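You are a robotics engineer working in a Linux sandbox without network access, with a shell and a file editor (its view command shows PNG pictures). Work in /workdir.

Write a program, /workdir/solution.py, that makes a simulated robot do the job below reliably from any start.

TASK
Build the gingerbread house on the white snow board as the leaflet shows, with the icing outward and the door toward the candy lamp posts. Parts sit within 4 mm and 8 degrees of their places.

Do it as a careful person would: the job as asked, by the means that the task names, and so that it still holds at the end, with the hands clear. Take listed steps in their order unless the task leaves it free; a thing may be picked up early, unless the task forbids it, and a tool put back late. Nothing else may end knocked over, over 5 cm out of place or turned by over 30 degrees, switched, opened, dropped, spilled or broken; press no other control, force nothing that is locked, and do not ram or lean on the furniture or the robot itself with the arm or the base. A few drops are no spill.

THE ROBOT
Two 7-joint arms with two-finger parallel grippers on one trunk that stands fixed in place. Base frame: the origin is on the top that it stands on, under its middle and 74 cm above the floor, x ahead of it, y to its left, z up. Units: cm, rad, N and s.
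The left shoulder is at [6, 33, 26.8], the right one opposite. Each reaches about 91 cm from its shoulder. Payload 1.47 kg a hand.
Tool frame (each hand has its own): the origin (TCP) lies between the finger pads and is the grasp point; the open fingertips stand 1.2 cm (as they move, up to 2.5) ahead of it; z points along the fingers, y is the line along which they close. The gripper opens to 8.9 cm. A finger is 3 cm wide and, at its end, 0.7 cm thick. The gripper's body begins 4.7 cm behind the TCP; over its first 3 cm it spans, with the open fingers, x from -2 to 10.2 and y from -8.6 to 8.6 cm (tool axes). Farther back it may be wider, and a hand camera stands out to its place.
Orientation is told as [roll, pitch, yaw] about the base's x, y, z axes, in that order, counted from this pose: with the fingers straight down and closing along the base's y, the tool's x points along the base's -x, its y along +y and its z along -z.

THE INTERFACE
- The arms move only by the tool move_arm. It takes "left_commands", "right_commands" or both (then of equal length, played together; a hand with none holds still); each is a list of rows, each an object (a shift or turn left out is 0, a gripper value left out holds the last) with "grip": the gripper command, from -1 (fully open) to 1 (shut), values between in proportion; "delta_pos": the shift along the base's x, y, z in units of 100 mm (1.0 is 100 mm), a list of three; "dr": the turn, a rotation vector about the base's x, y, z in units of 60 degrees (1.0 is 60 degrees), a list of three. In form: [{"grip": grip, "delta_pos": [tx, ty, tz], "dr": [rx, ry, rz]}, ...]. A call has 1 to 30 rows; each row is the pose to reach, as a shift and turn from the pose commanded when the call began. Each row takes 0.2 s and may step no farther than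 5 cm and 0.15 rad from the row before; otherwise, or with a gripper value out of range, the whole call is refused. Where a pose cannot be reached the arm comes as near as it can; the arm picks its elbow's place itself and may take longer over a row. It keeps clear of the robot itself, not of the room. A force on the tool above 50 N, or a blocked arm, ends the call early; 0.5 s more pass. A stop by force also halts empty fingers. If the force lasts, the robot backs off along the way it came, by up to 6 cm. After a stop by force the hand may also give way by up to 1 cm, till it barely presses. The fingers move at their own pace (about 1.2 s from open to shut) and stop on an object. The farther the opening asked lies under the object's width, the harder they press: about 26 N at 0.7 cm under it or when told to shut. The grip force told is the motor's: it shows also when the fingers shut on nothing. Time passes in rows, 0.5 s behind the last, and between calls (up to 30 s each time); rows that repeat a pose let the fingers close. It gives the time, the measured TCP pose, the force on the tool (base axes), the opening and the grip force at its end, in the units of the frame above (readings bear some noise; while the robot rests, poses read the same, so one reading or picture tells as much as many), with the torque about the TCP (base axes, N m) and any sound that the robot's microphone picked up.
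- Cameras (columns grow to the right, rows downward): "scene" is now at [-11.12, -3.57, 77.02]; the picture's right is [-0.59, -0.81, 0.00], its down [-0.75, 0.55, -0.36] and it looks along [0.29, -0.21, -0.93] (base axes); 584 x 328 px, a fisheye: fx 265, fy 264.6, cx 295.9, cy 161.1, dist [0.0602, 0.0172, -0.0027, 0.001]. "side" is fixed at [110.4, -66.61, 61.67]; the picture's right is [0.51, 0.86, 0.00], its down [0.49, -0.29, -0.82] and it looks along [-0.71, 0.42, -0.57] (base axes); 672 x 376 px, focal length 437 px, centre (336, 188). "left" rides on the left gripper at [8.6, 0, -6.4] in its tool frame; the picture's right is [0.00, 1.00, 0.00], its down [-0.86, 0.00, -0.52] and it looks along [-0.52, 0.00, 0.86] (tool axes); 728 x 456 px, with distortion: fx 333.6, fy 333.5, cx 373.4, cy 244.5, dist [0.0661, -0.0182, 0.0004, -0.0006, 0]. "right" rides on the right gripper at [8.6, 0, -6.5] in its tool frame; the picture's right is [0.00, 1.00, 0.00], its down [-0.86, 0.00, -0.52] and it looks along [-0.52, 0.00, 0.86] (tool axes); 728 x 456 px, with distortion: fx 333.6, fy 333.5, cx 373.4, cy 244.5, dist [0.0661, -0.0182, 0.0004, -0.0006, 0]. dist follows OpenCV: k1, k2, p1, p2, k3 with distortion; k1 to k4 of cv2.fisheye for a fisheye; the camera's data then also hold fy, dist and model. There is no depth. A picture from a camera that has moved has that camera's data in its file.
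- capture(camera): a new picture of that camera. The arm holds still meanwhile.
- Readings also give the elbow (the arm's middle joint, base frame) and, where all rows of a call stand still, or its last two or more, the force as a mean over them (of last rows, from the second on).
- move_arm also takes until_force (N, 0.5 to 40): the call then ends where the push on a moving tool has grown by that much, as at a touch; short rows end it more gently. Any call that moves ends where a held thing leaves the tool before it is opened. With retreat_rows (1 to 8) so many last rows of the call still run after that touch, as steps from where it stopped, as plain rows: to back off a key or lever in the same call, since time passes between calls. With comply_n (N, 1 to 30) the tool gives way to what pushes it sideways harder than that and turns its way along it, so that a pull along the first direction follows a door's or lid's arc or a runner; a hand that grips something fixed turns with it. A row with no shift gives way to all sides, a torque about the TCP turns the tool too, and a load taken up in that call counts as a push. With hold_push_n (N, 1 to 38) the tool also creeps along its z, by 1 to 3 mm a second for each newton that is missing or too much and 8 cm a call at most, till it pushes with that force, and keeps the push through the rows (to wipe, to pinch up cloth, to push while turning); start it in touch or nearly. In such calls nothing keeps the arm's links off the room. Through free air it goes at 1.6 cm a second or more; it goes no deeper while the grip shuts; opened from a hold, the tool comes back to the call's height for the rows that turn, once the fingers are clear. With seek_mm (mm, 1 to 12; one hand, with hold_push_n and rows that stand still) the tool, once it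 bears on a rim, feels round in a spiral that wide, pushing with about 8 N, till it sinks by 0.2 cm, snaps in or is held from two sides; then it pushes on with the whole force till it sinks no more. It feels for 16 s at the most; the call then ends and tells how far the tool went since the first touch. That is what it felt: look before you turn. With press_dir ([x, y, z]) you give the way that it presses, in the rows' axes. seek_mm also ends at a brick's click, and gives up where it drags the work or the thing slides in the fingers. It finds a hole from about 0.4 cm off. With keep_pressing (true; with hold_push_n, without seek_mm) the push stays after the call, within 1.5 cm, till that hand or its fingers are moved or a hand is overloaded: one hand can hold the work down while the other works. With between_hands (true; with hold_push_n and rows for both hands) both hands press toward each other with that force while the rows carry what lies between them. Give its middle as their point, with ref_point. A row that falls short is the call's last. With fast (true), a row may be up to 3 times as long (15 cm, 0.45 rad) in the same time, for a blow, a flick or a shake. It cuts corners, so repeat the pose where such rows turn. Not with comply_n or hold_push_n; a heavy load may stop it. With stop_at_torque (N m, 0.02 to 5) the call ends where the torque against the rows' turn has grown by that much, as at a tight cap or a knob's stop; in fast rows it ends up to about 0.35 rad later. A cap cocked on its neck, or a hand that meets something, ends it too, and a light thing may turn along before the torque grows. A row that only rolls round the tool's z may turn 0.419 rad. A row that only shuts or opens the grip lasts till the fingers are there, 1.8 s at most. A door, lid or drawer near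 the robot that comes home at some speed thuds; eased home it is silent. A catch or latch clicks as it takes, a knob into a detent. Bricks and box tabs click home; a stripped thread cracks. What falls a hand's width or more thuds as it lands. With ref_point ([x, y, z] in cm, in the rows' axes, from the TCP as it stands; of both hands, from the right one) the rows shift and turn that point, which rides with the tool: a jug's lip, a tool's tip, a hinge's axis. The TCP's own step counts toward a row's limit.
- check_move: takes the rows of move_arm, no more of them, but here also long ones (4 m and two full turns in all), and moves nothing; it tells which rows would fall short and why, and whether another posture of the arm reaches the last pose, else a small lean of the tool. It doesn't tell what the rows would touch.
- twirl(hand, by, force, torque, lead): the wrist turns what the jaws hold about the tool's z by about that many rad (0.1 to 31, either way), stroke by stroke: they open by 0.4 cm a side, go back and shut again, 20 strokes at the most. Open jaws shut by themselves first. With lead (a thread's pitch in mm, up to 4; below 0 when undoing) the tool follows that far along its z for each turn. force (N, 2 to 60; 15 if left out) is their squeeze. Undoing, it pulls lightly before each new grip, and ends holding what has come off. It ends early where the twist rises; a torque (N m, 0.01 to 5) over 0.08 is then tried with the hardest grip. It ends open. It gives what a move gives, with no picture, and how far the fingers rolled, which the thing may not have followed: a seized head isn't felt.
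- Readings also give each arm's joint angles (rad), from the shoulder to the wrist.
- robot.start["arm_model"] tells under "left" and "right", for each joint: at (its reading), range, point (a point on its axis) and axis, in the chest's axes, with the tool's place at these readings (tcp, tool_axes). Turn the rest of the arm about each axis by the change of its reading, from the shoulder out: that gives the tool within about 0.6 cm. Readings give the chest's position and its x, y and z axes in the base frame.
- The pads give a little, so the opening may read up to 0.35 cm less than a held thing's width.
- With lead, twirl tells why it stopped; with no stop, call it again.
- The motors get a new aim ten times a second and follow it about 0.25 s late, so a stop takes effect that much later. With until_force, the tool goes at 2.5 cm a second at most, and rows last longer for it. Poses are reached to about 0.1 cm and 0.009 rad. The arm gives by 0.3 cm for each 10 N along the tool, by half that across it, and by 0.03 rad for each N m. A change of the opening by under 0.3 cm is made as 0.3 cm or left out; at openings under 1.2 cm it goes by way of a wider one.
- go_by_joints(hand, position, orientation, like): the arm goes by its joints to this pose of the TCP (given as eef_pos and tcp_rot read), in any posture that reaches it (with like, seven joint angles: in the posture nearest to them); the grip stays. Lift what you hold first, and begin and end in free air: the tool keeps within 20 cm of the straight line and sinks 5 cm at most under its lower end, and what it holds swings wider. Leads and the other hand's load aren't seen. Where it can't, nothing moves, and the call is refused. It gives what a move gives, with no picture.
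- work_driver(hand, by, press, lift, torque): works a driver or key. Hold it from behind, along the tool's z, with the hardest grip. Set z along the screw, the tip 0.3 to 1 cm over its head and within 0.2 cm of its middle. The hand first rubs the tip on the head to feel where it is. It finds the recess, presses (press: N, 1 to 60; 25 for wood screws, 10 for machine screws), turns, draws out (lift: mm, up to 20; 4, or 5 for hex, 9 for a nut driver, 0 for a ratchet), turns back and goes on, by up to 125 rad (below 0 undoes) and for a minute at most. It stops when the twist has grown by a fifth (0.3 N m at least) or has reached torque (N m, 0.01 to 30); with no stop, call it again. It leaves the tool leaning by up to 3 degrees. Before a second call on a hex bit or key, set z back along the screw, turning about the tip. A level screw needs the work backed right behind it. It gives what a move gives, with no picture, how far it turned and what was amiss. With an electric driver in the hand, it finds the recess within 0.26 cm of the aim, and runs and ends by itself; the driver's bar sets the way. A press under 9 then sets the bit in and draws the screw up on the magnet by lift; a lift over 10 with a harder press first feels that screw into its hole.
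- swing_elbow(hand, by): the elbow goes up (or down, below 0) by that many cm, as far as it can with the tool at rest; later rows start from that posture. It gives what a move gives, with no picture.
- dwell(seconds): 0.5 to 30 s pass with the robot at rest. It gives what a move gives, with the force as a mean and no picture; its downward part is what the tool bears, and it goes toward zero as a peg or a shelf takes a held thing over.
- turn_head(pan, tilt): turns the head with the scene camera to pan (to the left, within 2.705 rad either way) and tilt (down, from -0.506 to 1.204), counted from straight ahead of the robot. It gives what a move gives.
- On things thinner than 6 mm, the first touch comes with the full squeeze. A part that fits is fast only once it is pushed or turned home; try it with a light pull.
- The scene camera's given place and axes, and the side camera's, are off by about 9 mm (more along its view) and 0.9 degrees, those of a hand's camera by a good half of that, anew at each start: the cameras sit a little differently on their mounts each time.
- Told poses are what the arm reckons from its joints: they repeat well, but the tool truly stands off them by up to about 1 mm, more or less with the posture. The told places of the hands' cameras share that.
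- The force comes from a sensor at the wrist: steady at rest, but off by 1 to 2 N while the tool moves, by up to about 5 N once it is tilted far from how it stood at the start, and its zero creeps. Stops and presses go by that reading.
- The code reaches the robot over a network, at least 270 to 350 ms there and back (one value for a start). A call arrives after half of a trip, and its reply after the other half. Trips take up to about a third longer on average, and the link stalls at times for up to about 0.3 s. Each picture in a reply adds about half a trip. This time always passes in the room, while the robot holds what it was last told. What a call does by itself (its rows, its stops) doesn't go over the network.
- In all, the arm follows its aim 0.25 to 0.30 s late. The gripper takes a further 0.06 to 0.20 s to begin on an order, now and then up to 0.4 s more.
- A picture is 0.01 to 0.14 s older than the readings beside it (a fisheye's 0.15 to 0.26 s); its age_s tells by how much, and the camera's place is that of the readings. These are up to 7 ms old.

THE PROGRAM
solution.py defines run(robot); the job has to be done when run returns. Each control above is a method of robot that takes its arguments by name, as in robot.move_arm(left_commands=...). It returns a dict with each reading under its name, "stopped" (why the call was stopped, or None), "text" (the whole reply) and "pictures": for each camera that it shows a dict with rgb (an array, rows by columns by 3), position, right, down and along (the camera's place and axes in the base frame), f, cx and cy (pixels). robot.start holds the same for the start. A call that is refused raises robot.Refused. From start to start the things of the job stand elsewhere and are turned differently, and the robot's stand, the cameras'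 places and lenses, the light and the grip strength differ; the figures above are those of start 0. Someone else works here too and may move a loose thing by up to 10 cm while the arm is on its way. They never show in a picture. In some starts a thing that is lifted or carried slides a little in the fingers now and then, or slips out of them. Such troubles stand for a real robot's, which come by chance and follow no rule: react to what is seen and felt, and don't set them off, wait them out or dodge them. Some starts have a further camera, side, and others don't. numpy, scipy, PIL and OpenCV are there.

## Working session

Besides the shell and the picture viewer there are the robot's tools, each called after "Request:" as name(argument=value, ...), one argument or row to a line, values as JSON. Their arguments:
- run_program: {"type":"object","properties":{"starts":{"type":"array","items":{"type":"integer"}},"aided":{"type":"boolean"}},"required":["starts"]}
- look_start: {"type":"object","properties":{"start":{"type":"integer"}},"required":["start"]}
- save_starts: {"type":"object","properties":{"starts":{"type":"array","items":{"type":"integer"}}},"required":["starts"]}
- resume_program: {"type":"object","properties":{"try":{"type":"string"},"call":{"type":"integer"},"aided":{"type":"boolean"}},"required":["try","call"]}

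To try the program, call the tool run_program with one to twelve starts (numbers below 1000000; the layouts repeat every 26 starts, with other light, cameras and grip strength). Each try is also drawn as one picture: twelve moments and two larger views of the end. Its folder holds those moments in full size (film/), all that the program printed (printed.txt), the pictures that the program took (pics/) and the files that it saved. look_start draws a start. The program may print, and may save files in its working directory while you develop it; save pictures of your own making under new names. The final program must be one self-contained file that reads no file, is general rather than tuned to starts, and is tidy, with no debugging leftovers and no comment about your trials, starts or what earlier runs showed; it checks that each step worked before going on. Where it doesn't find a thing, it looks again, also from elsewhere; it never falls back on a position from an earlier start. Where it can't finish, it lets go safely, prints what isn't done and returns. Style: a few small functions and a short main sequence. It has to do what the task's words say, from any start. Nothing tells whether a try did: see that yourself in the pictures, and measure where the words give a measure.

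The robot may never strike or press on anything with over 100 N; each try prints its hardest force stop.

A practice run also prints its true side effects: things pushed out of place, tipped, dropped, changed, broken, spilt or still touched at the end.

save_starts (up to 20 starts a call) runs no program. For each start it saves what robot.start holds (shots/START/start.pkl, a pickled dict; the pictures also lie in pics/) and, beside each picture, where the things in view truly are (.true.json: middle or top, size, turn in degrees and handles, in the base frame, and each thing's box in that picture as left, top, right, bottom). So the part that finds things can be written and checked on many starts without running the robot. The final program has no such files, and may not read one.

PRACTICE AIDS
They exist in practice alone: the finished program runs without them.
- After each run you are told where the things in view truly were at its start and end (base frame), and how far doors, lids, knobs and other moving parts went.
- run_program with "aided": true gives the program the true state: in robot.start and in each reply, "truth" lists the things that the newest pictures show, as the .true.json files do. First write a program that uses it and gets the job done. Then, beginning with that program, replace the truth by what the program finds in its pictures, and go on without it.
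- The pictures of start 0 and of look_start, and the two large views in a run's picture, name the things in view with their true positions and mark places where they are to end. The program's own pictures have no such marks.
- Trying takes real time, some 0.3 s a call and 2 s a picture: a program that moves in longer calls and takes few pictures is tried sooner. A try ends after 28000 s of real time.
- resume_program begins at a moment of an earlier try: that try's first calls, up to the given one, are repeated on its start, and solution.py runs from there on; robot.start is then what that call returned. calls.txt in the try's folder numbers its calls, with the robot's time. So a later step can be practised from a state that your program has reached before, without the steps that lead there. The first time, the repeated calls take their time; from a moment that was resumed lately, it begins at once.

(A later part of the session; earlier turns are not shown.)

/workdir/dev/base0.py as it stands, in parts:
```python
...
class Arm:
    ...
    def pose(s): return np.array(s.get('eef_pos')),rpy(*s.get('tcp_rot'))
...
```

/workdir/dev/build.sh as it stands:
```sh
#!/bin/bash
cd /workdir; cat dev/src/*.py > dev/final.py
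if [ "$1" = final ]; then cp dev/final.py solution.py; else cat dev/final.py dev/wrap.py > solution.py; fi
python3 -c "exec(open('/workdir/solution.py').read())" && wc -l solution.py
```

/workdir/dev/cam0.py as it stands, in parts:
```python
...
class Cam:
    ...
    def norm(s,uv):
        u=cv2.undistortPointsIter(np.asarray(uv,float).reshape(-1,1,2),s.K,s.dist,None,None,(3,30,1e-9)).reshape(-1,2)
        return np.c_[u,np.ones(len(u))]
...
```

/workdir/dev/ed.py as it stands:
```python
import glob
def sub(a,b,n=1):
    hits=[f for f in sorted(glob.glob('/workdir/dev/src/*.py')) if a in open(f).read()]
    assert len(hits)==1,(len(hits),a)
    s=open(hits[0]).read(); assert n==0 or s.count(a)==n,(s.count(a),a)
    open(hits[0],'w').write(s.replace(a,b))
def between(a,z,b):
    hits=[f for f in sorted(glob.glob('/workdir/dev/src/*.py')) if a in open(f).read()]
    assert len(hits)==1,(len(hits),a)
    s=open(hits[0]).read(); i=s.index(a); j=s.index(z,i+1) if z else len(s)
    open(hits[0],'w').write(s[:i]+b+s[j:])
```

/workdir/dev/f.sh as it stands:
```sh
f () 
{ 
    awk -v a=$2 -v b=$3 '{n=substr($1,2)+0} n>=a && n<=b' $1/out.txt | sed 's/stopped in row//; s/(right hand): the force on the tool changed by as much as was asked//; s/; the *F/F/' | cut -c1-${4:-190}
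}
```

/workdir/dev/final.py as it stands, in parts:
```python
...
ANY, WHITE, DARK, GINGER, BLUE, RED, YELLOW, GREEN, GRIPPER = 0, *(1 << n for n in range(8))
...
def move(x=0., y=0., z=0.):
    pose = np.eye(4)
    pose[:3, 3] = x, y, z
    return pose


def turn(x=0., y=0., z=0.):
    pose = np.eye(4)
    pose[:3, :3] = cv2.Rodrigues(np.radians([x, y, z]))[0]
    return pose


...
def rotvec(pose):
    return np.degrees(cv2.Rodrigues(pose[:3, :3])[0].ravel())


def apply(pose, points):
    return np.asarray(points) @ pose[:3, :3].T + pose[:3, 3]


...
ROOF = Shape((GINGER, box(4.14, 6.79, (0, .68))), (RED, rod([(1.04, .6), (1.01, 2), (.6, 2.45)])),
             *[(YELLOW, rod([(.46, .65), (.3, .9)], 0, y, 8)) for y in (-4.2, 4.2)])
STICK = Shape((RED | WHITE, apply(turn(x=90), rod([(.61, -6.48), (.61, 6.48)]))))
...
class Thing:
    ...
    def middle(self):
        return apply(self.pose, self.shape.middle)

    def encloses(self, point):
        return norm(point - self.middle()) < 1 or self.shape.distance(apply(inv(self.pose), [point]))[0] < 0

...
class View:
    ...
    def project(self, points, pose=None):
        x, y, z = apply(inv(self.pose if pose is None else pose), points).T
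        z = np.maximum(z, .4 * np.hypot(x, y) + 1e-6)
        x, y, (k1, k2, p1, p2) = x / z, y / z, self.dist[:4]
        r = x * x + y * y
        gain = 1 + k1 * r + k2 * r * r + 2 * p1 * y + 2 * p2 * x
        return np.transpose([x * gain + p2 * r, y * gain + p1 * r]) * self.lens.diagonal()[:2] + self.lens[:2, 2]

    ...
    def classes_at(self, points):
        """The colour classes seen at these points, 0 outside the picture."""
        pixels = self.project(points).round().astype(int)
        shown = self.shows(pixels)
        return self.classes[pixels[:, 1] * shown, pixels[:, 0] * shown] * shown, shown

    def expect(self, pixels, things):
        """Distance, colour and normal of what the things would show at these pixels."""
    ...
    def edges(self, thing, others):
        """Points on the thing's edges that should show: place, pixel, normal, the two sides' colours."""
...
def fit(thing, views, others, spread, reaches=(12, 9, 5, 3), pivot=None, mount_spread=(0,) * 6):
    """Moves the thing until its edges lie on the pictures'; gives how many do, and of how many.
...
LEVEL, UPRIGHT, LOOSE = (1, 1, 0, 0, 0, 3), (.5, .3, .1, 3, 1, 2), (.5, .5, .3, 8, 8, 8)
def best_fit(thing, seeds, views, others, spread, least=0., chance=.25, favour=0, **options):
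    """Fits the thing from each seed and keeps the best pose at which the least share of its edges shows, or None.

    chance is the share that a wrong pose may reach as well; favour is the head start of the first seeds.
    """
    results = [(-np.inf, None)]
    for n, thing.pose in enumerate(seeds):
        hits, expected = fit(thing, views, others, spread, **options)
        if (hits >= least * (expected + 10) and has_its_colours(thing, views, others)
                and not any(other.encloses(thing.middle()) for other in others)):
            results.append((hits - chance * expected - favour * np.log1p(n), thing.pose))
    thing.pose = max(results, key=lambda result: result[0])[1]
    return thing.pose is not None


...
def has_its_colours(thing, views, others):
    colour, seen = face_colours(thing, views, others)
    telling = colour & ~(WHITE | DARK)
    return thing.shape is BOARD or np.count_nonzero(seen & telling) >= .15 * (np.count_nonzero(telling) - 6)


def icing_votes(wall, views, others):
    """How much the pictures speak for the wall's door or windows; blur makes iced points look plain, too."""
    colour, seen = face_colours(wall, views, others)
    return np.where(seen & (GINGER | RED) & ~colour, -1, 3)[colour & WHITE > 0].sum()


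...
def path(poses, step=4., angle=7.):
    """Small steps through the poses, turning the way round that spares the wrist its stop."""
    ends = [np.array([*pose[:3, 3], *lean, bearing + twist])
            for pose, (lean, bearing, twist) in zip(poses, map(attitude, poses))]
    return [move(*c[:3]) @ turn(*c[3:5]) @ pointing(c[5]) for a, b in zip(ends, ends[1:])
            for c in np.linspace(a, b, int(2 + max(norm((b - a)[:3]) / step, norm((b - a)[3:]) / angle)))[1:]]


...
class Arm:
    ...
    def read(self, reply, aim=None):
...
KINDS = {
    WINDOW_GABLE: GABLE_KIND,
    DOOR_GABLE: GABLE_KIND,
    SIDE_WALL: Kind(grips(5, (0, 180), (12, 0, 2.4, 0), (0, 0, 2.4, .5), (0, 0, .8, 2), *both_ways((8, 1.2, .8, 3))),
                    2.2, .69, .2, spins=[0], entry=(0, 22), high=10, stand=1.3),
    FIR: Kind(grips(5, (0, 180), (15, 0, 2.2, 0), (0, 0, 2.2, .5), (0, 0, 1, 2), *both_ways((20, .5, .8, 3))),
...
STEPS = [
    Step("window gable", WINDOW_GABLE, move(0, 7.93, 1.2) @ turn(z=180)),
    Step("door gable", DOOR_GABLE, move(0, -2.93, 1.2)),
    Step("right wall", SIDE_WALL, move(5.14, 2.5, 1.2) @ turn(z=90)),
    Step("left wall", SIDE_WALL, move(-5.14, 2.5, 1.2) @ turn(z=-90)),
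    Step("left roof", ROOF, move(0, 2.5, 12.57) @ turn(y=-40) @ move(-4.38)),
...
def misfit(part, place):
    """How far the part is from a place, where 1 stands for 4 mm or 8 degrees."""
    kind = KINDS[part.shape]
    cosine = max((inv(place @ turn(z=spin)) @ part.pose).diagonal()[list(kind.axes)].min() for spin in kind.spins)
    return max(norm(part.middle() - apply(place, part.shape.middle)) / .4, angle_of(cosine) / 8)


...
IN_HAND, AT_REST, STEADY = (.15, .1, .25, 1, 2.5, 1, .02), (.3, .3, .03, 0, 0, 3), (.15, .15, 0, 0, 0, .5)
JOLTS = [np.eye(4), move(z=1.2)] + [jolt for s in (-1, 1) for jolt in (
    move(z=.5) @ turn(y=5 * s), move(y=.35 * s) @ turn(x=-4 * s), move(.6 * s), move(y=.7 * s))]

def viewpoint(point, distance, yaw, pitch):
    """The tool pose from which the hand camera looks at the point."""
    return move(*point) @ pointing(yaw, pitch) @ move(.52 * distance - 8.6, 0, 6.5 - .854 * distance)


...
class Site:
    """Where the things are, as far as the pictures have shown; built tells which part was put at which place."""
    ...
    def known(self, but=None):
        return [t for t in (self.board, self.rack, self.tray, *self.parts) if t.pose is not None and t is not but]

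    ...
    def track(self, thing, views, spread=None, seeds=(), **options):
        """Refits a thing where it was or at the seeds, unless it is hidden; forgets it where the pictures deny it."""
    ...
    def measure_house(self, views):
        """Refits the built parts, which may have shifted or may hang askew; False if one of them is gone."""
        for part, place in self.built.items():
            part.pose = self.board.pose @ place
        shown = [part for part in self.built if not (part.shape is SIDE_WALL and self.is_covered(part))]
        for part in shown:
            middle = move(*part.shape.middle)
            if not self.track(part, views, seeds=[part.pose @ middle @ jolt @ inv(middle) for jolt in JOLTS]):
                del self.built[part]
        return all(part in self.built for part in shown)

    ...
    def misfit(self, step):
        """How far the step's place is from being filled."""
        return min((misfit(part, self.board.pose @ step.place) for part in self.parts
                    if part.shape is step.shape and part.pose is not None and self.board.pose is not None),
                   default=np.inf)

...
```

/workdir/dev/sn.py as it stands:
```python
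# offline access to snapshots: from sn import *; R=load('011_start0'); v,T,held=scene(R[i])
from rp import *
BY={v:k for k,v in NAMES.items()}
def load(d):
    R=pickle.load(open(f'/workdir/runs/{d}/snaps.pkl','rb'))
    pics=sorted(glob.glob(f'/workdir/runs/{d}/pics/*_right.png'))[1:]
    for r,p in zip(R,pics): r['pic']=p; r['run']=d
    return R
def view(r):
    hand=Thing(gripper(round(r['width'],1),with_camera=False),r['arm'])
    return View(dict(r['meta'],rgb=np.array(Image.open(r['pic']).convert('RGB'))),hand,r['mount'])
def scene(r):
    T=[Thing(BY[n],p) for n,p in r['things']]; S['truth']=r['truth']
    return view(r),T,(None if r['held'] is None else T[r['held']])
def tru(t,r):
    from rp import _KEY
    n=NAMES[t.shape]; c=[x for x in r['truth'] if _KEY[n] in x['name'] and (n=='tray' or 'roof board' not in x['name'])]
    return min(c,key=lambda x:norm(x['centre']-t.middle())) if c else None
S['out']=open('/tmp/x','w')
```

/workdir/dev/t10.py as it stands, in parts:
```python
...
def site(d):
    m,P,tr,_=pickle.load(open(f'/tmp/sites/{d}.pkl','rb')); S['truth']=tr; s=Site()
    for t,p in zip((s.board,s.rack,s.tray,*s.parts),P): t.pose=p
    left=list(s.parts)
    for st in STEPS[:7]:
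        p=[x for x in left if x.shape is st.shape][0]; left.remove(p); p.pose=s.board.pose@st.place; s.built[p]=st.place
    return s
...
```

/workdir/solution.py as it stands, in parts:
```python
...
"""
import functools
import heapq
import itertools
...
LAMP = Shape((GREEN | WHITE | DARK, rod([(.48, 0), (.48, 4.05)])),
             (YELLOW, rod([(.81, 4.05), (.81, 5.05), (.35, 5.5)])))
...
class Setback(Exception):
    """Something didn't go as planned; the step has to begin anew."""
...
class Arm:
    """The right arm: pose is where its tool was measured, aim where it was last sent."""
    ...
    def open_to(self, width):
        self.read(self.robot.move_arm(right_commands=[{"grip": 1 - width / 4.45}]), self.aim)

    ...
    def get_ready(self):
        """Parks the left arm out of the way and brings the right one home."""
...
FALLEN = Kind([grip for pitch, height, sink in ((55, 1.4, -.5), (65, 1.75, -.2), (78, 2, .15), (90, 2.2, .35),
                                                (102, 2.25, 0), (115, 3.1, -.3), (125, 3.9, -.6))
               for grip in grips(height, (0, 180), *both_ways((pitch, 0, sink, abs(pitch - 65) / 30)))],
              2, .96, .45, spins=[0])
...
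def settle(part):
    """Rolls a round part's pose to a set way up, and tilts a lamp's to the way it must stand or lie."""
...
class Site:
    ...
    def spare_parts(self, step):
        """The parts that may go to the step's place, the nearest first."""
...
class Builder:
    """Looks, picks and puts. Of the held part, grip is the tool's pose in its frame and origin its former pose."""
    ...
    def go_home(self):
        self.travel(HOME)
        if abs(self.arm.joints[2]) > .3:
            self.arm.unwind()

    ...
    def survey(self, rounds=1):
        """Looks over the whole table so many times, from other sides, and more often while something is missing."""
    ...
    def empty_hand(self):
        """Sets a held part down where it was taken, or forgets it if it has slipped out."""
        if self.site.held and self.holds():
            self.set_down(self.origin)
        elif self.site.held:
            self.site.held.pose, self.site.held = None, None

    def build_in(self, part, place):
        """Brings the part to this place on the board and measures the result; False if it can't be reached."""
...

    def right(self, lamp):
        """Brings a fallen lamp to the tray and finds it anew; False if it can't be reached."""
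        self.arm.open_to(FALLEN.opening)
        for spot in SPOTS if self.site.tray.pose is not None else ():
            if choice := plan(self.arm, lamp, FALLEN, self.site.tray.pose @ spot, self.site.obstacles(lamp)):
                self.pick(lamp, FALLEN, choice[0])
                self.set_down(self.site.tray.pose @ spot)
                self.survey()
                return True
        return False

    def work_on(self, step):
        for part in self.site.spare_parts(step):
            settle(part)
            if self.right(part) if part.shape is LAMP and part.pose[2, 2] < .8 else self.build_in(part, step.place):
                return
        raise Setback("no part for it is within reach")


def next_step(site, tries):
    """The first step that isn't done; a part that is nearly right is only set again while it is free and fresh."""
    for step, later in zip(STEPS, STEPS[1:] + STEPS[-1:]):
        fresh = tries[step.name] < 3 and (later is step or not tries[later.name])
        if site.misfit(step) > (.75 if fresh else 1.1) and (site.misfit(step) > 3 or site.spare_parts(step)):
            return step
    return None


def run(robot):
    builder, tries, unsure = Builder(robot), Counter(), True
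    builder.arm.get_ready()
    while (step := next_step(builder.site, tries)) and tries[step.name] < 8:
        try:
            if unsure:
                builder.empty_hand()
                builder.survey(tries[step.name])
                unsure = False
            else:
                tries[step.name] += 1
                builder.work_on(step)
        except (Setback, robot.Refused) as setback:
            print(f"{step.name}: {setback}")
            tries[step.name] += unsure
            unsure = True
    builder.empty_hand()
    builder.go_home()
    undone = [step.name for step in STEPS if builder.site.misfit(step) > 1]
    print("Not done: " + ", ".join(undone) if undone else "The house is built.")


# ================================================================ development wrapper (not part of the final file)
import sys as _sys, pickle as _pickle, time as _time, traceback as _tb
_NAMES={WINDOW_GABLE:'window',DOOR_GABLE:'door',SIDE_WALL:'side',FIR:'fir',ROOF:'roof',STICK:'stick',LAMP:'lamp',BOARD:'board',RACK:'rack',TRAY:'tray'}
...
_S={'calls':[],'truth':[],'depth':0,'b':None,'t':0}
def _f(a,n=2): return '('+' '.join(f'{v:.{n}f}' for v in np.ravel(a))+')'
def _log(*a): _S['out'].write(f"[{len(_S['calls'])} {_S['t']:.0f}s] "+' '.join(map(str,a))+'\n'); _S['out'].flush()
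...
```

View /tmp/a.png

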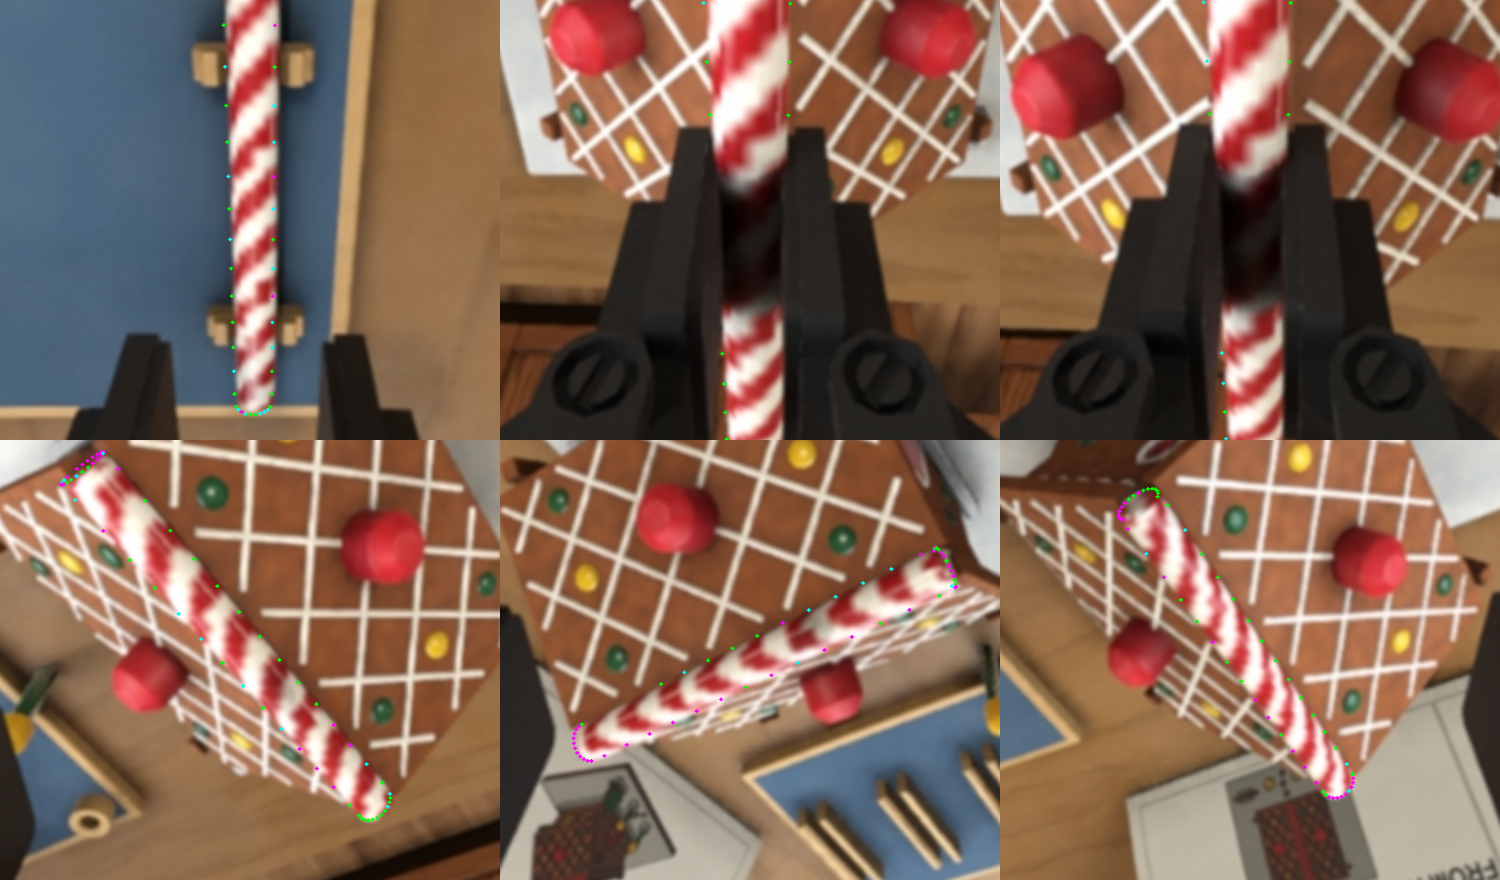

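```bash
cd /workdir/dev; cat > t11.py <<'E'
from sn import *
import builtins; print=builtins.print
def red_shift(stick,views,others,L):
    along=np.arange(-9,9.01,.1)
    points=apply(stick.pose,[(x,y,z) for y in along for x,z in ((-.4,0),(-.2,.2),(0,0),(0,.4),(.2,.2),(.4,0))])
    red=sum((v.classes_at(points)[0]&RED&~v.expect(v.project(points),others)[1]>0).reshape(len(along),-1).sum(1) for v in views)
    out=[]
    for n,sg in L:
        out.append(along[ndimage.gaussian_filter1d(np.convolve(red,np.ones(n),'same')*1.,sg).argmax()])
    return out
L=[(129,1),(129,3),(125,2),(121,2),(133,3)]; E=[]
for d in sorted(os.path.basename(x) for x in glob.glob('/workdir/runs/02[236]_start*')):
    R=[r for r in load(d) if 'inspect' in r['caller'] or 'listcomp' in r['caller'] and False]
    R=load(d); I=[i for i in range(len(R)-2) if all(abs(R[i+k]['width']-8.9)<.2 and R[i+k]['held'] is None for k in range(3)) and R[i-1]['held'] is not None]
    row=[]
    for i in I:
        T=scene(R[i])[1]; st=[t for t in T if t.shape is STICK and t.middle()[2]>12]
        if not st: continue
        st=st[0]; V=[view(r) for r in R[i:i+3]]; c=tru(st,R[i+2])
        if c is None: continue
        b=T[0].pose; st.pose=b@STEPS[6].place; true=apply(inv(st.pose),c['centre'])[1]
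        O=[t for t in T if t is not st]; p=st.pose; fit(st,V,O,LOOSE); e=apply(inv(p),st.middle())[1]; st.pose=p
        s=np.array(red_shift(st,V,O,L))-true; E.append([e-true,*s]); row.append(f'{true:.1f}:{e-true:+.1f}/{s[1]:+.1f}')
    print(d,*row)
E=np.array(E); print(E.mean(0),E.std(0),np.percentile(abs(E),95,axis=0),abs(E).max(0))
E
OMP_NUM_THREADS=1 python3 t11.py
```

```text
022_start260 0.1:-0.1/-0.2 0.2:-0.1/-0.1
022_start261 -0.2:+0.1/+0.3 -0.0:-0.0/+0.3 0.0:+0.1/+0.3 -0.1:+0.1/+0.2
022_start262 -0.1:+0.0/-0.1 0.0:-0.0/-0.1 0.1:+0.0/-0.2 -0.1:+0.0/-0.0
022_start263 -0.0:+0.1/+0.2 0.0:+0.1/+0.3 0.0:+0.0/+0.3 0.0:+0.0/+0.4
022_start265 -0.0:-0.1/+0.1 0.0:-0.1/+0.2
022_start266 -0.1:+0.1/+0.1 -0.0:+0.1/+0.2 -0.0:+0.1/+0.2 -0.1:+0.1/+0.2
022_start267 -0.0:-0.1/+0.1 0.0:-0.1/+0.2 0.1:-0.1/+0.1 -0.1:-0.1/+0.2
022_start270 -0.0:+0.0/-0.1 0.0:-0.0/-0.1
022_start273 -0.0:-0.1/+0.0 0.1:-0.1/+0.1
022_start275 -0.1:-0.1/+0.0
022_start281 0.1:+0.0/+0.2 0.2:-0.0/+0.2 0.3:-0.0/+0.2 0.1:-0.1/+0.2
022_start284 -0.1:+0.1/+0.3 0.0:+0.0/+0.2
023_start286 -0.2:+0.2/+0.2 -0.2:+0.2/+0.3 -0.1:+0.2/+0.2 -0.2:+0.2/+0.3
023_start291 -0.1:+0.2/+0.3 0.0:-0.1/+0.3 0.0:+0.0/+0.3 -0.0:+0.1/+0.3
023_start296 -0.1:+0.0/+0.2 -0.1:+0.0/+0.2 -0.0:+0.0/+0.1 -0.1:+0.0/+0.2
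023_start299 -0.0:-0.1/+0.1 -0.0:-0.0/+0.1 0.1:-0.1/+0.1 -0.0:-0.1/+0.1
023_start301 -0.1:+0.1/+0.2 -0.1:+0.0/+0.2
023_start310 -0.1:-0.0/+0.3 -0.0:+0.0/+0.3 0.1:+0.0/+0.3 -0.0:-0.0/+0.1
026_start296 -0.0:+0.0/+0.2 -0.0:-0.0/+0.3 0.1:+0.0/+0.2 -0.0:-0.1/+0.2
026_start301 -0.1:+0.1/+0.2 -0.0:+0.0/+0.2 0.0:+0.0/+0.2 -0.0:+0.1/+0.3
026_start401 -0.0:+0.1/+0.2 0.1:-0.1/+0.2 0.1:+0.0/+0.2 -0.0:+0.0/+0.2
026_start424 -0.1:+0.0/-0.0 0.0:+0.0/-0.1 0.0:+0.0/-0.0 -0.1:+0.0/+0.1
026_start425 -0.0:-0.1/+0.1 0.0:+0.0/+0.1 0.1:-0.0/+0.2 0.0:+0.1/+0.2
026_start428 0.0:-0.0/+0.1 0.1:-0.1/+0.2 0.2:-0.1/+0.2 0.1:-0.1/+0.1
026_start430 0.1:+0.0/+0.2 0.2:-0.0/+0.2 0.2:-0.0/+0.2 0.1:-0.0/+0.2
026_start432 0.0:+0.0/+0.2 0.2:-0.1/+0.1 0.2:-0.2/+0.2 0.1:-0.0/+0.1
026_start433 0.1:-0.0/+0.1 0.1:-0.1/+0.1 0.1:-0.1/+0.2 0.2:-0.1/+0.1
026_start434 -0.2:+0.1/+0.4 0.1:+0.1/+0.2 0.2:+0.0/+0.2 -0.1:+0.1/+0.4
026_start435 0.1:+0.1/+0.1 0.1:+0.0/+0.2 0.1:+0.0/+0.2 0.1:+0.0/+0.1
026_start436 -0.0:-0.1/+0.1 -0.9:+0.9/+0.1 -0.0:+0.0/+0.3 -0.9:+0.6/+0.1 -1.7:+1.7/+0.0 -2.7:+2.6/+0.3 -3.4:+3.5/+0.5 -4.2:+4.3/+1.0
[0.13 0.1  0.18 0.26 0.31 0.16] [0.61 0.15 0.15 0.21 0.22 0.13] [0.45 0.28 0.33 0.47 0.52 0.3 ] [4.33 1.02 1.02 1.02 1.02 1.02]
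```

```bash
cd /workdir/dev; python3 - <<'E'
from ed import *
sub('''def icing_votes(wall''','''def stripes_offset(stick, views, others):
    """How far along the stick the middle of its red stripes lies; its ends make poor edges."""
    along = np.arange(-9, 9.01, .1)
    points = apply(stick.pose, [(x, y, 0) for y in along for x in (-.4, -.2, 0, .2, .4)])
    red = sum(view.classes_at(points)[0] & RED & ~view.expect(view.project(points), others)[1] > 0 for view in views)
    covered = np.convolve(red.reshape(len(along), -1).sum(1), np.hanning(9), "same")
    return along[np.convolve(covered, np.ones(129), "same").argmax()]


def icing_votes(wall''')
sub('''            middle = move(*part.shape.middle)
            if not self.track(part, views, seeds=[part.pose @ middle @ jolt @ inv(middle) for jolt in JOLTS]):''',
'''            middle, jolts = move(*part.shape.middle), JOLTS[:2] if part.shape is STICK else JOLTS
            if part.shape is STICK and abs(offset := stripes_offset(part, views, self.known(part))) > .5:
                part.pose = part.pose @ move(y=offset)
            if not self.track(part, views, seeds=[part.pose @ middle @ jolt @ inv(middle) for jolt in jolts]):''')
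E
sed -i 's/s=np.array(red_shift(st,V,O,L))-true/s=np.array([stripes_offset(st,V,O)]*2)-true/; s/^    print(d,\*row)/    print(d,*row) if "436" in d else 0/' t11.py; OMP_NUM_THREADS=1 python3 t11.py; cd /workdir/runs; source ../dev/f.sh; f 026_start301 178 182 170 | grep "side\|INSP"; f 026_start301 0 430 170 | grep "lamp" | grep -v "load\|track" | uniq -f2 | cut -c1-150
```

```text
026_start436 -0.0:-0.1/+0.1 -0.9:+0.9/+0.1 -0.0:+0.0/+0.3 -0.9:+0.6/+0.1 -1.7:+1.7/-0.1 -2.7:+2.6/+0.2 -3.4:+3.5/+0.8 -4.2:+4.3/+0.9
[0.13 0.14 0.14] [0.61 0.16 0.16] [0.45 0.31 0.31] [4.33 0.92 0.92]
[180 412s]   best side [(89, 183), (82, 183), (80, 187)] at(53.8 -13.3 4.3) tilt 8 ERR(0.7 0.1 -0.1) ttilt 0
[180 412s]   track side (76, 180) at(53.8 -13.3 4.3) tilt 8 ERR(0.7 0.1 -0.1) ttilt 0
[181 418s] INSPECT [0.11, 0.11, 1.3, 0.0, 0.15]
[182 420s] PLAN none side at(53.8 -13.3 4.3) tilt 8 ERR(0.7 0.1 -0.1) ttilt 0
[18 38s]   best lamp [(333, 430), (196, 312), (195, 321)] at(34.8 -23.0 0.7) tilt 84 ERR(-0.0 0.0 -0.0) ttilt 86
[18 38s]   best lamp [(137, 203), (84, 166), (43, 159)] at(12.3 -24.0 0.7) tilt 85 ERR(0.1 -0.1 0.0) ttilt 86
[212 479s]   best lamp [(554, 797), (344, 560), (312, 458)] at(34.8 -22.9 0.7) tilt 85 ERR(-0.0 0.1 -0.0) ttilt 86
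[212 479s]   best lamp [(312, 458), (162, 356), (151, 353)] at(12.3 -23.8 0.8) tilt 88 ERR(0.1 0.1 0.1) ttilt 86
[271 637s] PLAN none lamp at(34.8 -22.9 0.7) tilt 86 ERR(-0.0 0.1 0.0) ttilt 86
[301 704s]   best lamp [(256, 310), (143, 199), (142, 220)] at(69.8 -24.9 1.7) tilt 84 ERR(0.0 -0.0 -0.0) ttilt 86
[301 704s]   best lamp [(142, 220), (89, 166), (100, 225)] at(12.4 -23.8 0.9) tilt 85 ERR(0.2 0.1 0.2) ttilt 86
[336 799s]   best lamp [(164, 178), (84, 166), (77, 165)] at(69.6 -20.2 3.9) tilt 0 ERR(0.0 -0.0 0.1) ttilt 0
[336 799s]   best lamp [(84, 166), (77, 165), (85, 245)] at(10.4 -24.2 -0.9) tilt 7 ERR(-1.8 -0.3 -1.6) ttilt 86
[341 823s] PLAN lamp drawback [1] tcp (-0.0 0.0 6.1) z (0.00 -0.00 -1.00) pick lean/twist (-0 0) 180 put (0 0) 112 cpu 90
[370 909s] PLAN none lamp at(10.4 -24.0 -1.0) tilt 0 ERR(-1.8 -0.1 -1.7) ttilt 86
[370 909s] PRINT left lamp post: no part for it is within reach
[385 939s]   best lamp [(83, 97), (86, 165), (74, 165)] at(10.4 -24.2 -1.0) tilt 7 ERR(-1.8 -0.3 -1.7) ttilt 86
[389 961s] PLAN none lamp at(10.4 -24.0 -1.0) tilt 0 ERR(-1.8 -0.1 -1.7) ttilt 86
[389 961s] PRINT left lamp post: no part for it is within reach
[419 1022s]   best lamp [(285, 427), (204, 232), (157, 350)] at(12.3 -23.9 0.7) tilt 85 ERR(0.1 0.0 0.0) ttilt 86
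[423 1054s] PLAN none lamp at(12.3 -23.9 0.7) tilt 86 ERR(0.1 0.0 0.0) ttilt 86
```

```bash
cd /workdir/dev; python3 - <<'E'
from ed import *
between('JOLTS = [np.eye(4)','\n\ndef viewpoint','''JOLTS = [np.eye(4), move(z=1.2), move(z=.5) @ turn(y=5), move(z=.5) @ turn(y=-5)]  # how a part may fail to sit
SLIDES = [move(.6), move(-.6), move(y=.7), move(y=-.7)]  # and a roof besides
''')
sub('JOLTS[:2] if part.shape is STICK else JOLTS','JOLTS + SLIDES * (part.shape is ROOF)')
sub('''        if (hits >= least * (expected + 10) and has_its_colours(thing, views, others)
''','''        if (hits >= least * (expected + 10) and thing.lowest() > -.6 and has_its_colours(thing, views, others)
''')
sub('''    def encloses(self, point):''','''    def lowest(self):
        return apply(self.pose, self.shape.edges[:, 0])[:, 2].min()

    def encloses(self, point):''')
E
cat > t12.py <<'E'
# replays the recorded inspections
from sn import *
import builtins; print=builtins.print
def site_of(r):
    T=scene(r)[1]; s=Site(); s.mount=r['mount']; free=list(s.parts)
    for t in T:
        m=[x for x in (s.board,s.rack,s.tray) if x.shape is t.shape] or [x for x in free if x.shape is t.shape]
        m[0].pose=t.pose
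        if m[0] in free: free.remove(m[0])
    for st in STEPS:
        for p in s.parts:
            if p.shape is st.shape and p.pose is not None and misfit(p,s.board.pose@st.place)<3 and p not in s.built:
                s.built[p]=min((st.place@turn(z=k) for k in KINDS[p.shape].spins),key=lambda q:norm(rotvec(inv(s.board.pose@q)@p.pose))); break
    return s
if __name__=='__main__':
  E={}
  for d in sorted(os.path.basename(x) for x in glob.glob('/workdir/runs/'+sys.argv[2]+'_start*'))[int(sys.argv[1])::2]:
    R=load(d); I=[i for i in range(len(R)-2) if all(abs(R[i+k]['width']-8.9)<.2 and R[i+k]['held'] is None for k in range(3)) and R[i-1]['held'] is not None and 'put' in R[i-1]['caller']]
    for i in I:
        s=site_of(R[i]); V=[view(r) for r in R[i:i+3]]; B=dict(s.built)
        if abs(V[0].told[:3,3]-viewpoint(apply(s.board.pose,(0,0,5)),26,240,0)[:3,3]).max()>15: continue
        ok=s.track(s.board,V) and s.measure_house(V)
        if not ok: print(d,R[i]['n'],'LOST',[NAMES[p.shape] for p in B if p.pose is None]); continue
        for p,pl in B.items():
            c=tru(p,R[i+2]); m=misfit(p,s.board.pose@pl)
            if c is None or m==0: continue
            e=norm(p.middle()-c['centre']); E.setdefault(NAMES[p.shape],[]).append((m,e))
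            if m>.7 or e>.33: print(d,R[i]['n'],NAMES[p.shape],f'misfit {m:.2f} err {e:.2f} true {norm(c["centre"]-apply(s.board.pose@pl,p.shape.middle)):.2f}')
  for k,v in E.items(): print(k,len(v),np.percentile(v,(50,95,100),axis=0).T.ravel())
E
export OMP_NUM_THREADS=1; (python3 t12.py 0 '02[236]' > /tmp/o0 2>&1 & python3 t12.py 1 '02[236]' > /tmp/o1 2>&1; wait); cat /tmp/o0 /tmp/o1
```

```text
(no output)
```

```bash
cd /workdir/dev; python3 - <<'E'
from sn import *
R=load('026_start436'); sys.stdout.write(str([(r['n'],r['caller'],r['held'],r['width']) for r in R[7:16]]))
E
```

```text
[(27, 'pick/build_in', None, 2.2), (29, 'pick/build_in', None, 2.2), (35, 'regard/g', 6, 0.6), (40, 'regard/g', 6, 0.6), (51, 'look_from/inspect', None, 8.83), (53, 'look_from/inspect', None, 8.83), (55, 'look_from/inspect', None, 8.88), (61, 'pick/build_in', None, 2.16), (63, 'pick/build_in', None, 2.16)]
```

```bash
cd /workdir/dev; python3 - <<'E'
s=open('t12.py').read()
i=s.index("I=[i for i in range(len(R)-2)"); j=s.index("\n",i)
s=s[:i]+"I=[i for i in range(len(R)-2) if all('inspect' in R[i+k]['caller'] for k in range(3))]"+s[j:]
open('t12.py','w').write(s)
E
export OMP_NUM_THREADS=1; (python3 t12.py 0 '02[236]' > /tmp/o0 2>&1 & python3 t12.py 1 '02[236]' > /tmp/o1 2>&1; wait); cat /tmp/o0 /tmp/o1
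```

```text
023_start296 65 window misfit 0.12 err 28.19 true 28.18
023_start296 98 window misfit 0.15 err 11.02 true 10.97
023_start296 98 door misfit 0.08 err 10.89 true 10.88
023_start296 128 window misfit 0.12 err 10.99 true 10.95
023_start296 128 door misfit 0.10 err 10.91 true 10.89
023_start296 160 window misfit 0.11 err 10.99 true 10.95
023_start296 160 door misfit 0.09 err 10.90 true 10.89
023_start296 188 window misfit 0.15 err 10.99 true 10.94
023_start296 188 door misfit 0.11 err 10.93 true 10.90
023_start296 218 window misfit 0.09 err 10.92 true 10.94
023_start296 218 door misfit 0.18 err 10.96 true 10.89
023_start296 245 window misfit 0.13 err 10.98 true 10.95
023_start296 245 door misfit 0.21 err 10.95 true 10.88
023_start296 310 window misfit 0.14 err 10.97 true 10.93
023_start296 310 door misfit 0.14 err 10.95 true 10.89
023_start296 342 window misfit 0.13 err 10.97 true 10.93
023_start296 342 door misfit 0.12 err 10.93 true 10.89
023_start296 368 window misfit 0.20 err 11.00 true 10.94
023_start296 368 door misfit 0.15 err 10.95 true 10.89
window 142 [ 0.18  0.29  0.38  0.09 10.97 28.19]
door 127 [ 0.15  0.34  0.4   0.08 10.91 10.96]
side 102 [0.15 0.35 0.61 0.12 0.2  0.28]
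roof 149 [0.14 0.37 0.43 0.08 0.2  0.23]
stick 52 [0.23 0.64 0.69 0.1  0.26 0.29]
lamp 59 [0.24 0.46 0.55 0.13 0.23 0.32]
fir 11 [0.12 0.2  0.21 0.06 0.15 0.2 ]
026_start436 257 stick misfit 2.29 err 0.03 true 0.90
026_start436 284 stick misfit 0.74 err 0.32 true 0.06
026_start436 311 stick misfit 2.15 err 0.06 true 0.90
026_start436 339 stick misfit 4.47 err 0.10 true 1.71
026_start436 366 stick misfit 6.54 err 0.06 true 2.61
026_start436 394 stick misfit 5.94 err 1.02 true 3.40
026_start436 421 stick misfit 8.00 err 0.99 true 4.19
window 147 [0.19 0.32 0.39 0.1  0.18 0.21]
door 132 [0.13 0.27 0.31 0.08 0.17 0.24]
side 88 [0.14 0.31 0.52 0.13 0.25 0.28]
roof 159 [0.16 0.32 0.41 0.08 0.19 0.21]
stick 57 [0.22 4.76 8.   0.12 0.29 1.02]
lamp 57 [0.23 0.43 0.46 0.11 0.25 0.28]
fir 11 [0.11 0.19 0.2  0.08 0.17 0.2 ]
```

```bash
cd /workdir/runs; source ../dev/f.sh; f 026_start433 178 224 170 | grep "roof\|stop\|grip"; echo; f 026_start435 199 230 170 | grep "roof\|stop\|grip"; echo; f 026_start401 0 350 170 | grep "lamp" | grep -v "load\|best lamp.*4.0)\|track lamp.* [34]\.[09])"| cut -c1-150
```

```text
[178 414s] PLAN roof drawback [0.5] tcp (-0.4 0.0 3.6) z (-0.21 0.00 -0.98) pick lean/twist (-12 0) 257 put (-0 -28) 152 cpu 27
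[181 423s]   track roof (108, 126) at(71.1 -22.9 2.2) tilt 0 ERR(0.0 0.0 -0.1) ttilt 0
[181 423s]   track roof (108, 126) at(71.1 -22.9 2.2) tilt 0 ERR(0.0 0.0 -0.1) ttilt 0
[183 426s]   track roof (91, 123) at(71.1 -22.9 2.2) tilt 0 ERR(0.0 0.0 -0.1) ttilt 0
[183 426s]   track roof (200, 249) at(71.1 -22.9 2.3) tilt 0 ERR(0.0 0.0 -0.0) ttilt 0
[185 432s]   grip 1.45 1.95 10.3
[187 436s] stop:  4 (right hand): the held thing left the tool; the commanded pose is now the F [0.8, 0.5, 0.3]
[187 436s] PRINT left roof:  4 (right hand): the held thing left the tool; the commanded pose is now the measured one
[218 502s]   best roof [(755, 1058), (746, 1048), (734, 1037)] at(71.4 -22.8 2.3) tilt 1 ERR(-0.0 0.1 -0.0) ttilt 0
[218 502s]   best roof [(556, 747), (514, 749), (0, 0)] at(72.5 -8.5 2.2) tilt 1 ERR(-0.0 0.1 -0.1) ttilt 0
[223 542s] PLAN roof drawback [0.5] tcp (-0.4 0.0 3.6) z (-0.21 0.00 -0.98) pick lean/twist (-12 1) 257 put (-0 -28) 153 cpu 55

[199 475s] PLAN roof drawback [0.5] tcp (0.4 -0.0 3.6) z (0.21 -0.00 -0.98) pick lean/twist (12 0) 254 put (-1 28) 170 cpu 41
[202 483s]   track roof (78, 122) at(72.4 -8.5 2.3) tilt 0 ERR(-0.1 0.1 -0.0) ttilt 0
[202 483s]   track roof (78, 122) at(72.4 -8.5 2.3) tilt 0 ERR(-0.1 0.1 -0.0) ttilt 0
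[204 487s]   track roof (82, 115) at(72.5 -8.5 2.3) tilt 0 ERR(-0.0 0.1 -0.0) ttilt 0
[204 487s]   track roof (152, 236) at(72.4 -8.5 2.3) tilt 0 ERR(-0.1 0.1 -0.0) ttilt 0
[206 493s]   grip 1.45 1.97 10.8
[208 498s] stop:  10 (right hand): the held thing left the tool; the commanded pose is now th F [-0.2, 0.6, -0.4]
[208 498s] PRINT right roof:  10 (right hand): the held thing left the tool; the commanded pose is now the measured one
[224 532s]   best roof [(507, 781), (506, 781), (506, 781)] at(43.4 -21.4 10.7) tilt 40 ERR(-0.1 0.1 0.0) ttilt 40
[224 532s]   track roof (502, 781) at(43.4 -21.4 10.7) tilt 40 ERR(-0.1 0.1 0.0) ttilt 40
[224 532s]   best roof [(501, 778), (400, 540), (235, 383)] at(67.9 -11.2 2.3) tilt 0 ERR(-0.1 0.2 -0.0) ttilt 0
[229 555s] PLAN roof drawback [0.5] tcp (0.4 -0.0 3.6) z (0.21 -0.00 -0.98) pick lean/twist (12 -3) 238 put (-1 28) 170 cpu 52

[18 38s]   best lamp [(129, 150), (21, 79), (23, 111)] at(30.0 -29.7 3.9) tilt 3 ERR(-0.1 0.1 0.1) ttilt 0
[18 38s]   best lamp [(23, 111), (25, 136), (2, 57)] None
[33 78s]   best lamp [(232, 281), (230, 276), (136, 222)] at(30.0 -29.8 3.8) tilt 3 ERR(-0.1 0.0 0.0) ttilt 0
[33 78s]   best lamp [(136, 222), (83, 175), (29, 185)] at(8.3 -23.0 2.8) tilt 2 ERR(-0.1 0.0 0.0) ttilt 0
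[218 512s]   best lamp [(131, 147), (34, 133), (15, 68)] at(30.0 -29.8 3.8) tilt 3 ERR(-0.1 0.0 -0.0) ttilt 0
[218 512s]   best lamp [(34, 133), (24, 109), (6, 120)] at(6.3 -23.5 -0.1) tilt 4 ERR(-2.1 -0.5 -2.9) ttilt 0
[279 661s] PLAN lamp drawback [0] tcp (-0.1 0.0 5.1) z (0.26 0.00 -0.97) pick lean/twist (1 15) 172 put (15 -0) 90 cpu 68
[281 678s]   track lamp (26, 39) at(30.1 -29.8 3.8) tilt 0 ERR(0.0 -0.0 -0.0) ttilt 0
[281 678s]   track lamp (26, 39) at(30.1 -29.8 3.8) tilt 0 ERR(0.0 -0.0 -0.0) ttilt 0
[283 682s]   track lamp (26, 46) at(30.1 -29.8 3.8) tilt 0 ERR(0.0 -0.0 -0.0) ttilt 0
[283 682s]   track lamp (51, 85) at(30.1 -29.8 3.8) tilt 0 ERR(0.0 -0.0 -0.0) ttilt 0
[310 747s] PLAN lamp drawback [1] tcp (-0.5 -0.5 5.9) z (0.35 0.35 -0.87) pick lean/twist (-28 11) 172 put (29 8) 113 cpu 75
[313 756s]   track lamp (0, 62) None
[313 756s] PRINT left lamp post: a part has moved
[329 790s]   best lamp [(67, 71), (24, 107), (27, 135)] None
[344 830s]   best lamp [(142, 151), (119, 225), (71, 221)] at(8.3 -23.0 2.8) tilt 0 ERR(-0.1 0.0 -0.0) ttilt 0
[349 860s] PLAN lamp drawback [1] tcp (0.5 0.5 5.9) z (-0.35 -0.35 -0.87) pick lean/twist (-29 6) 181 put (29 8) 113 cpu 101
```

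```bash
cd /workdir/dev; python3 - <<'E'
from ed import *
sub('    def right(self, lamp):','    def stand_up(self, lamp):')
between('    def work_on(self, step):',None,'''    def work_on(self, step):
        for part in self.site.spare_parts(step):
            settle(part)
            fallen = part.shape is LAMP and part.pose[2, 2] < .8
            if self.stand_up(part) if fallen else self.build_in(part, step.place):
                return
        raise Setback("no part for it is within reach")

    def finish(self):
        """Empties the hand and takes it clear of the house."""
        for _ in range(3):
            with contextlib.suppress(Setback, self.robot.Refused):
                self.empty_hand()
                self.go_home()
                return


def next_step(site, tries):
    """The first step that isn't done; a part that is nearly right is only set again while it is free and fresh."""
    for step, later in zip(STEPS, STEPS[1:] + STEPS[-1:]):
        fresh = tries[step.name] < 3 and (later is step or not tries[later.name])
        if site.misfit(step) > (.8 if fresh else 1.1) and (site.misfit(step) > 3 or site.spare_parts(step)):
            return step
    return None


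def run(robot):
    builder, tries, unsure = Builder(robot), Counter(), True
    builder.arm.get_ready()
    while (step := next_step(builder.site, tries)) and tries[step.name] < 8:
        try:
            if unsure:
                builder.empty_hand()
                builder.survey(tries[step.name])
                unsure = False
            else:
                tries[step.name] += 1
                builder.work_on(step)
        except (Setback, robot.Refused) as setback:
            print(f"{step.name}: {setback}")
            tries[step.name] += unsure
            unsure = True
    builder.finish()
    undone = [step.name for step in STEPS if builder.site.misfit(step) > 1]
    print("Not done: " + ", ".join(undone) if undone else "The house is built.")
''')
sub('import functools\n','import contextlib\nimport functools\n')
E
awk 'length>120{print FILENAME": "FNR": "length}' src/*.py
cat > drops.py <<'E'

# test only: lets parts fall on the way
_D={'todo':[ROOF,STICK,LAMP],'rng':None}
_follow=Arm.follow
def _dropping(s,poses,**k):
    b=_S['b']; h=b.site.held
    if _D['rng'] is None: _D['rng']=np.random.default_rng(int(abs(b.robot.start['right_eef_pos'][0])*1000)); _D['skip']=_D['rng'].integers(2)
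    if h and h.shape in _D['todo'] and not k and len(poses)>9 and b.kind is not FALLEN:
        if h.shape is ROOF and _D['skip']: _D['skip']=0; return _follow(s,poses,**k)
        _D['todo'].remove(h.shape); n=int(len(poses)*_D['rng'].uniform(.25,1)); _follow(s,poses[:n])
        _log('PRINT TESTDROP',_NAMES[h.shape],_f(s.pose[:3,3],0)); s.open_to(b.kind.thickness+.7); s.open_to(b.kind.squeeze); s.stopped='test drop'; return False
    return _follow(s,poses,**k)
Arm.follow=_dropping
E
./build.sh; cat drops.py >> ../solution.py
```

```text
src/f_plan.py: 118: 123
1190 solution.py
```

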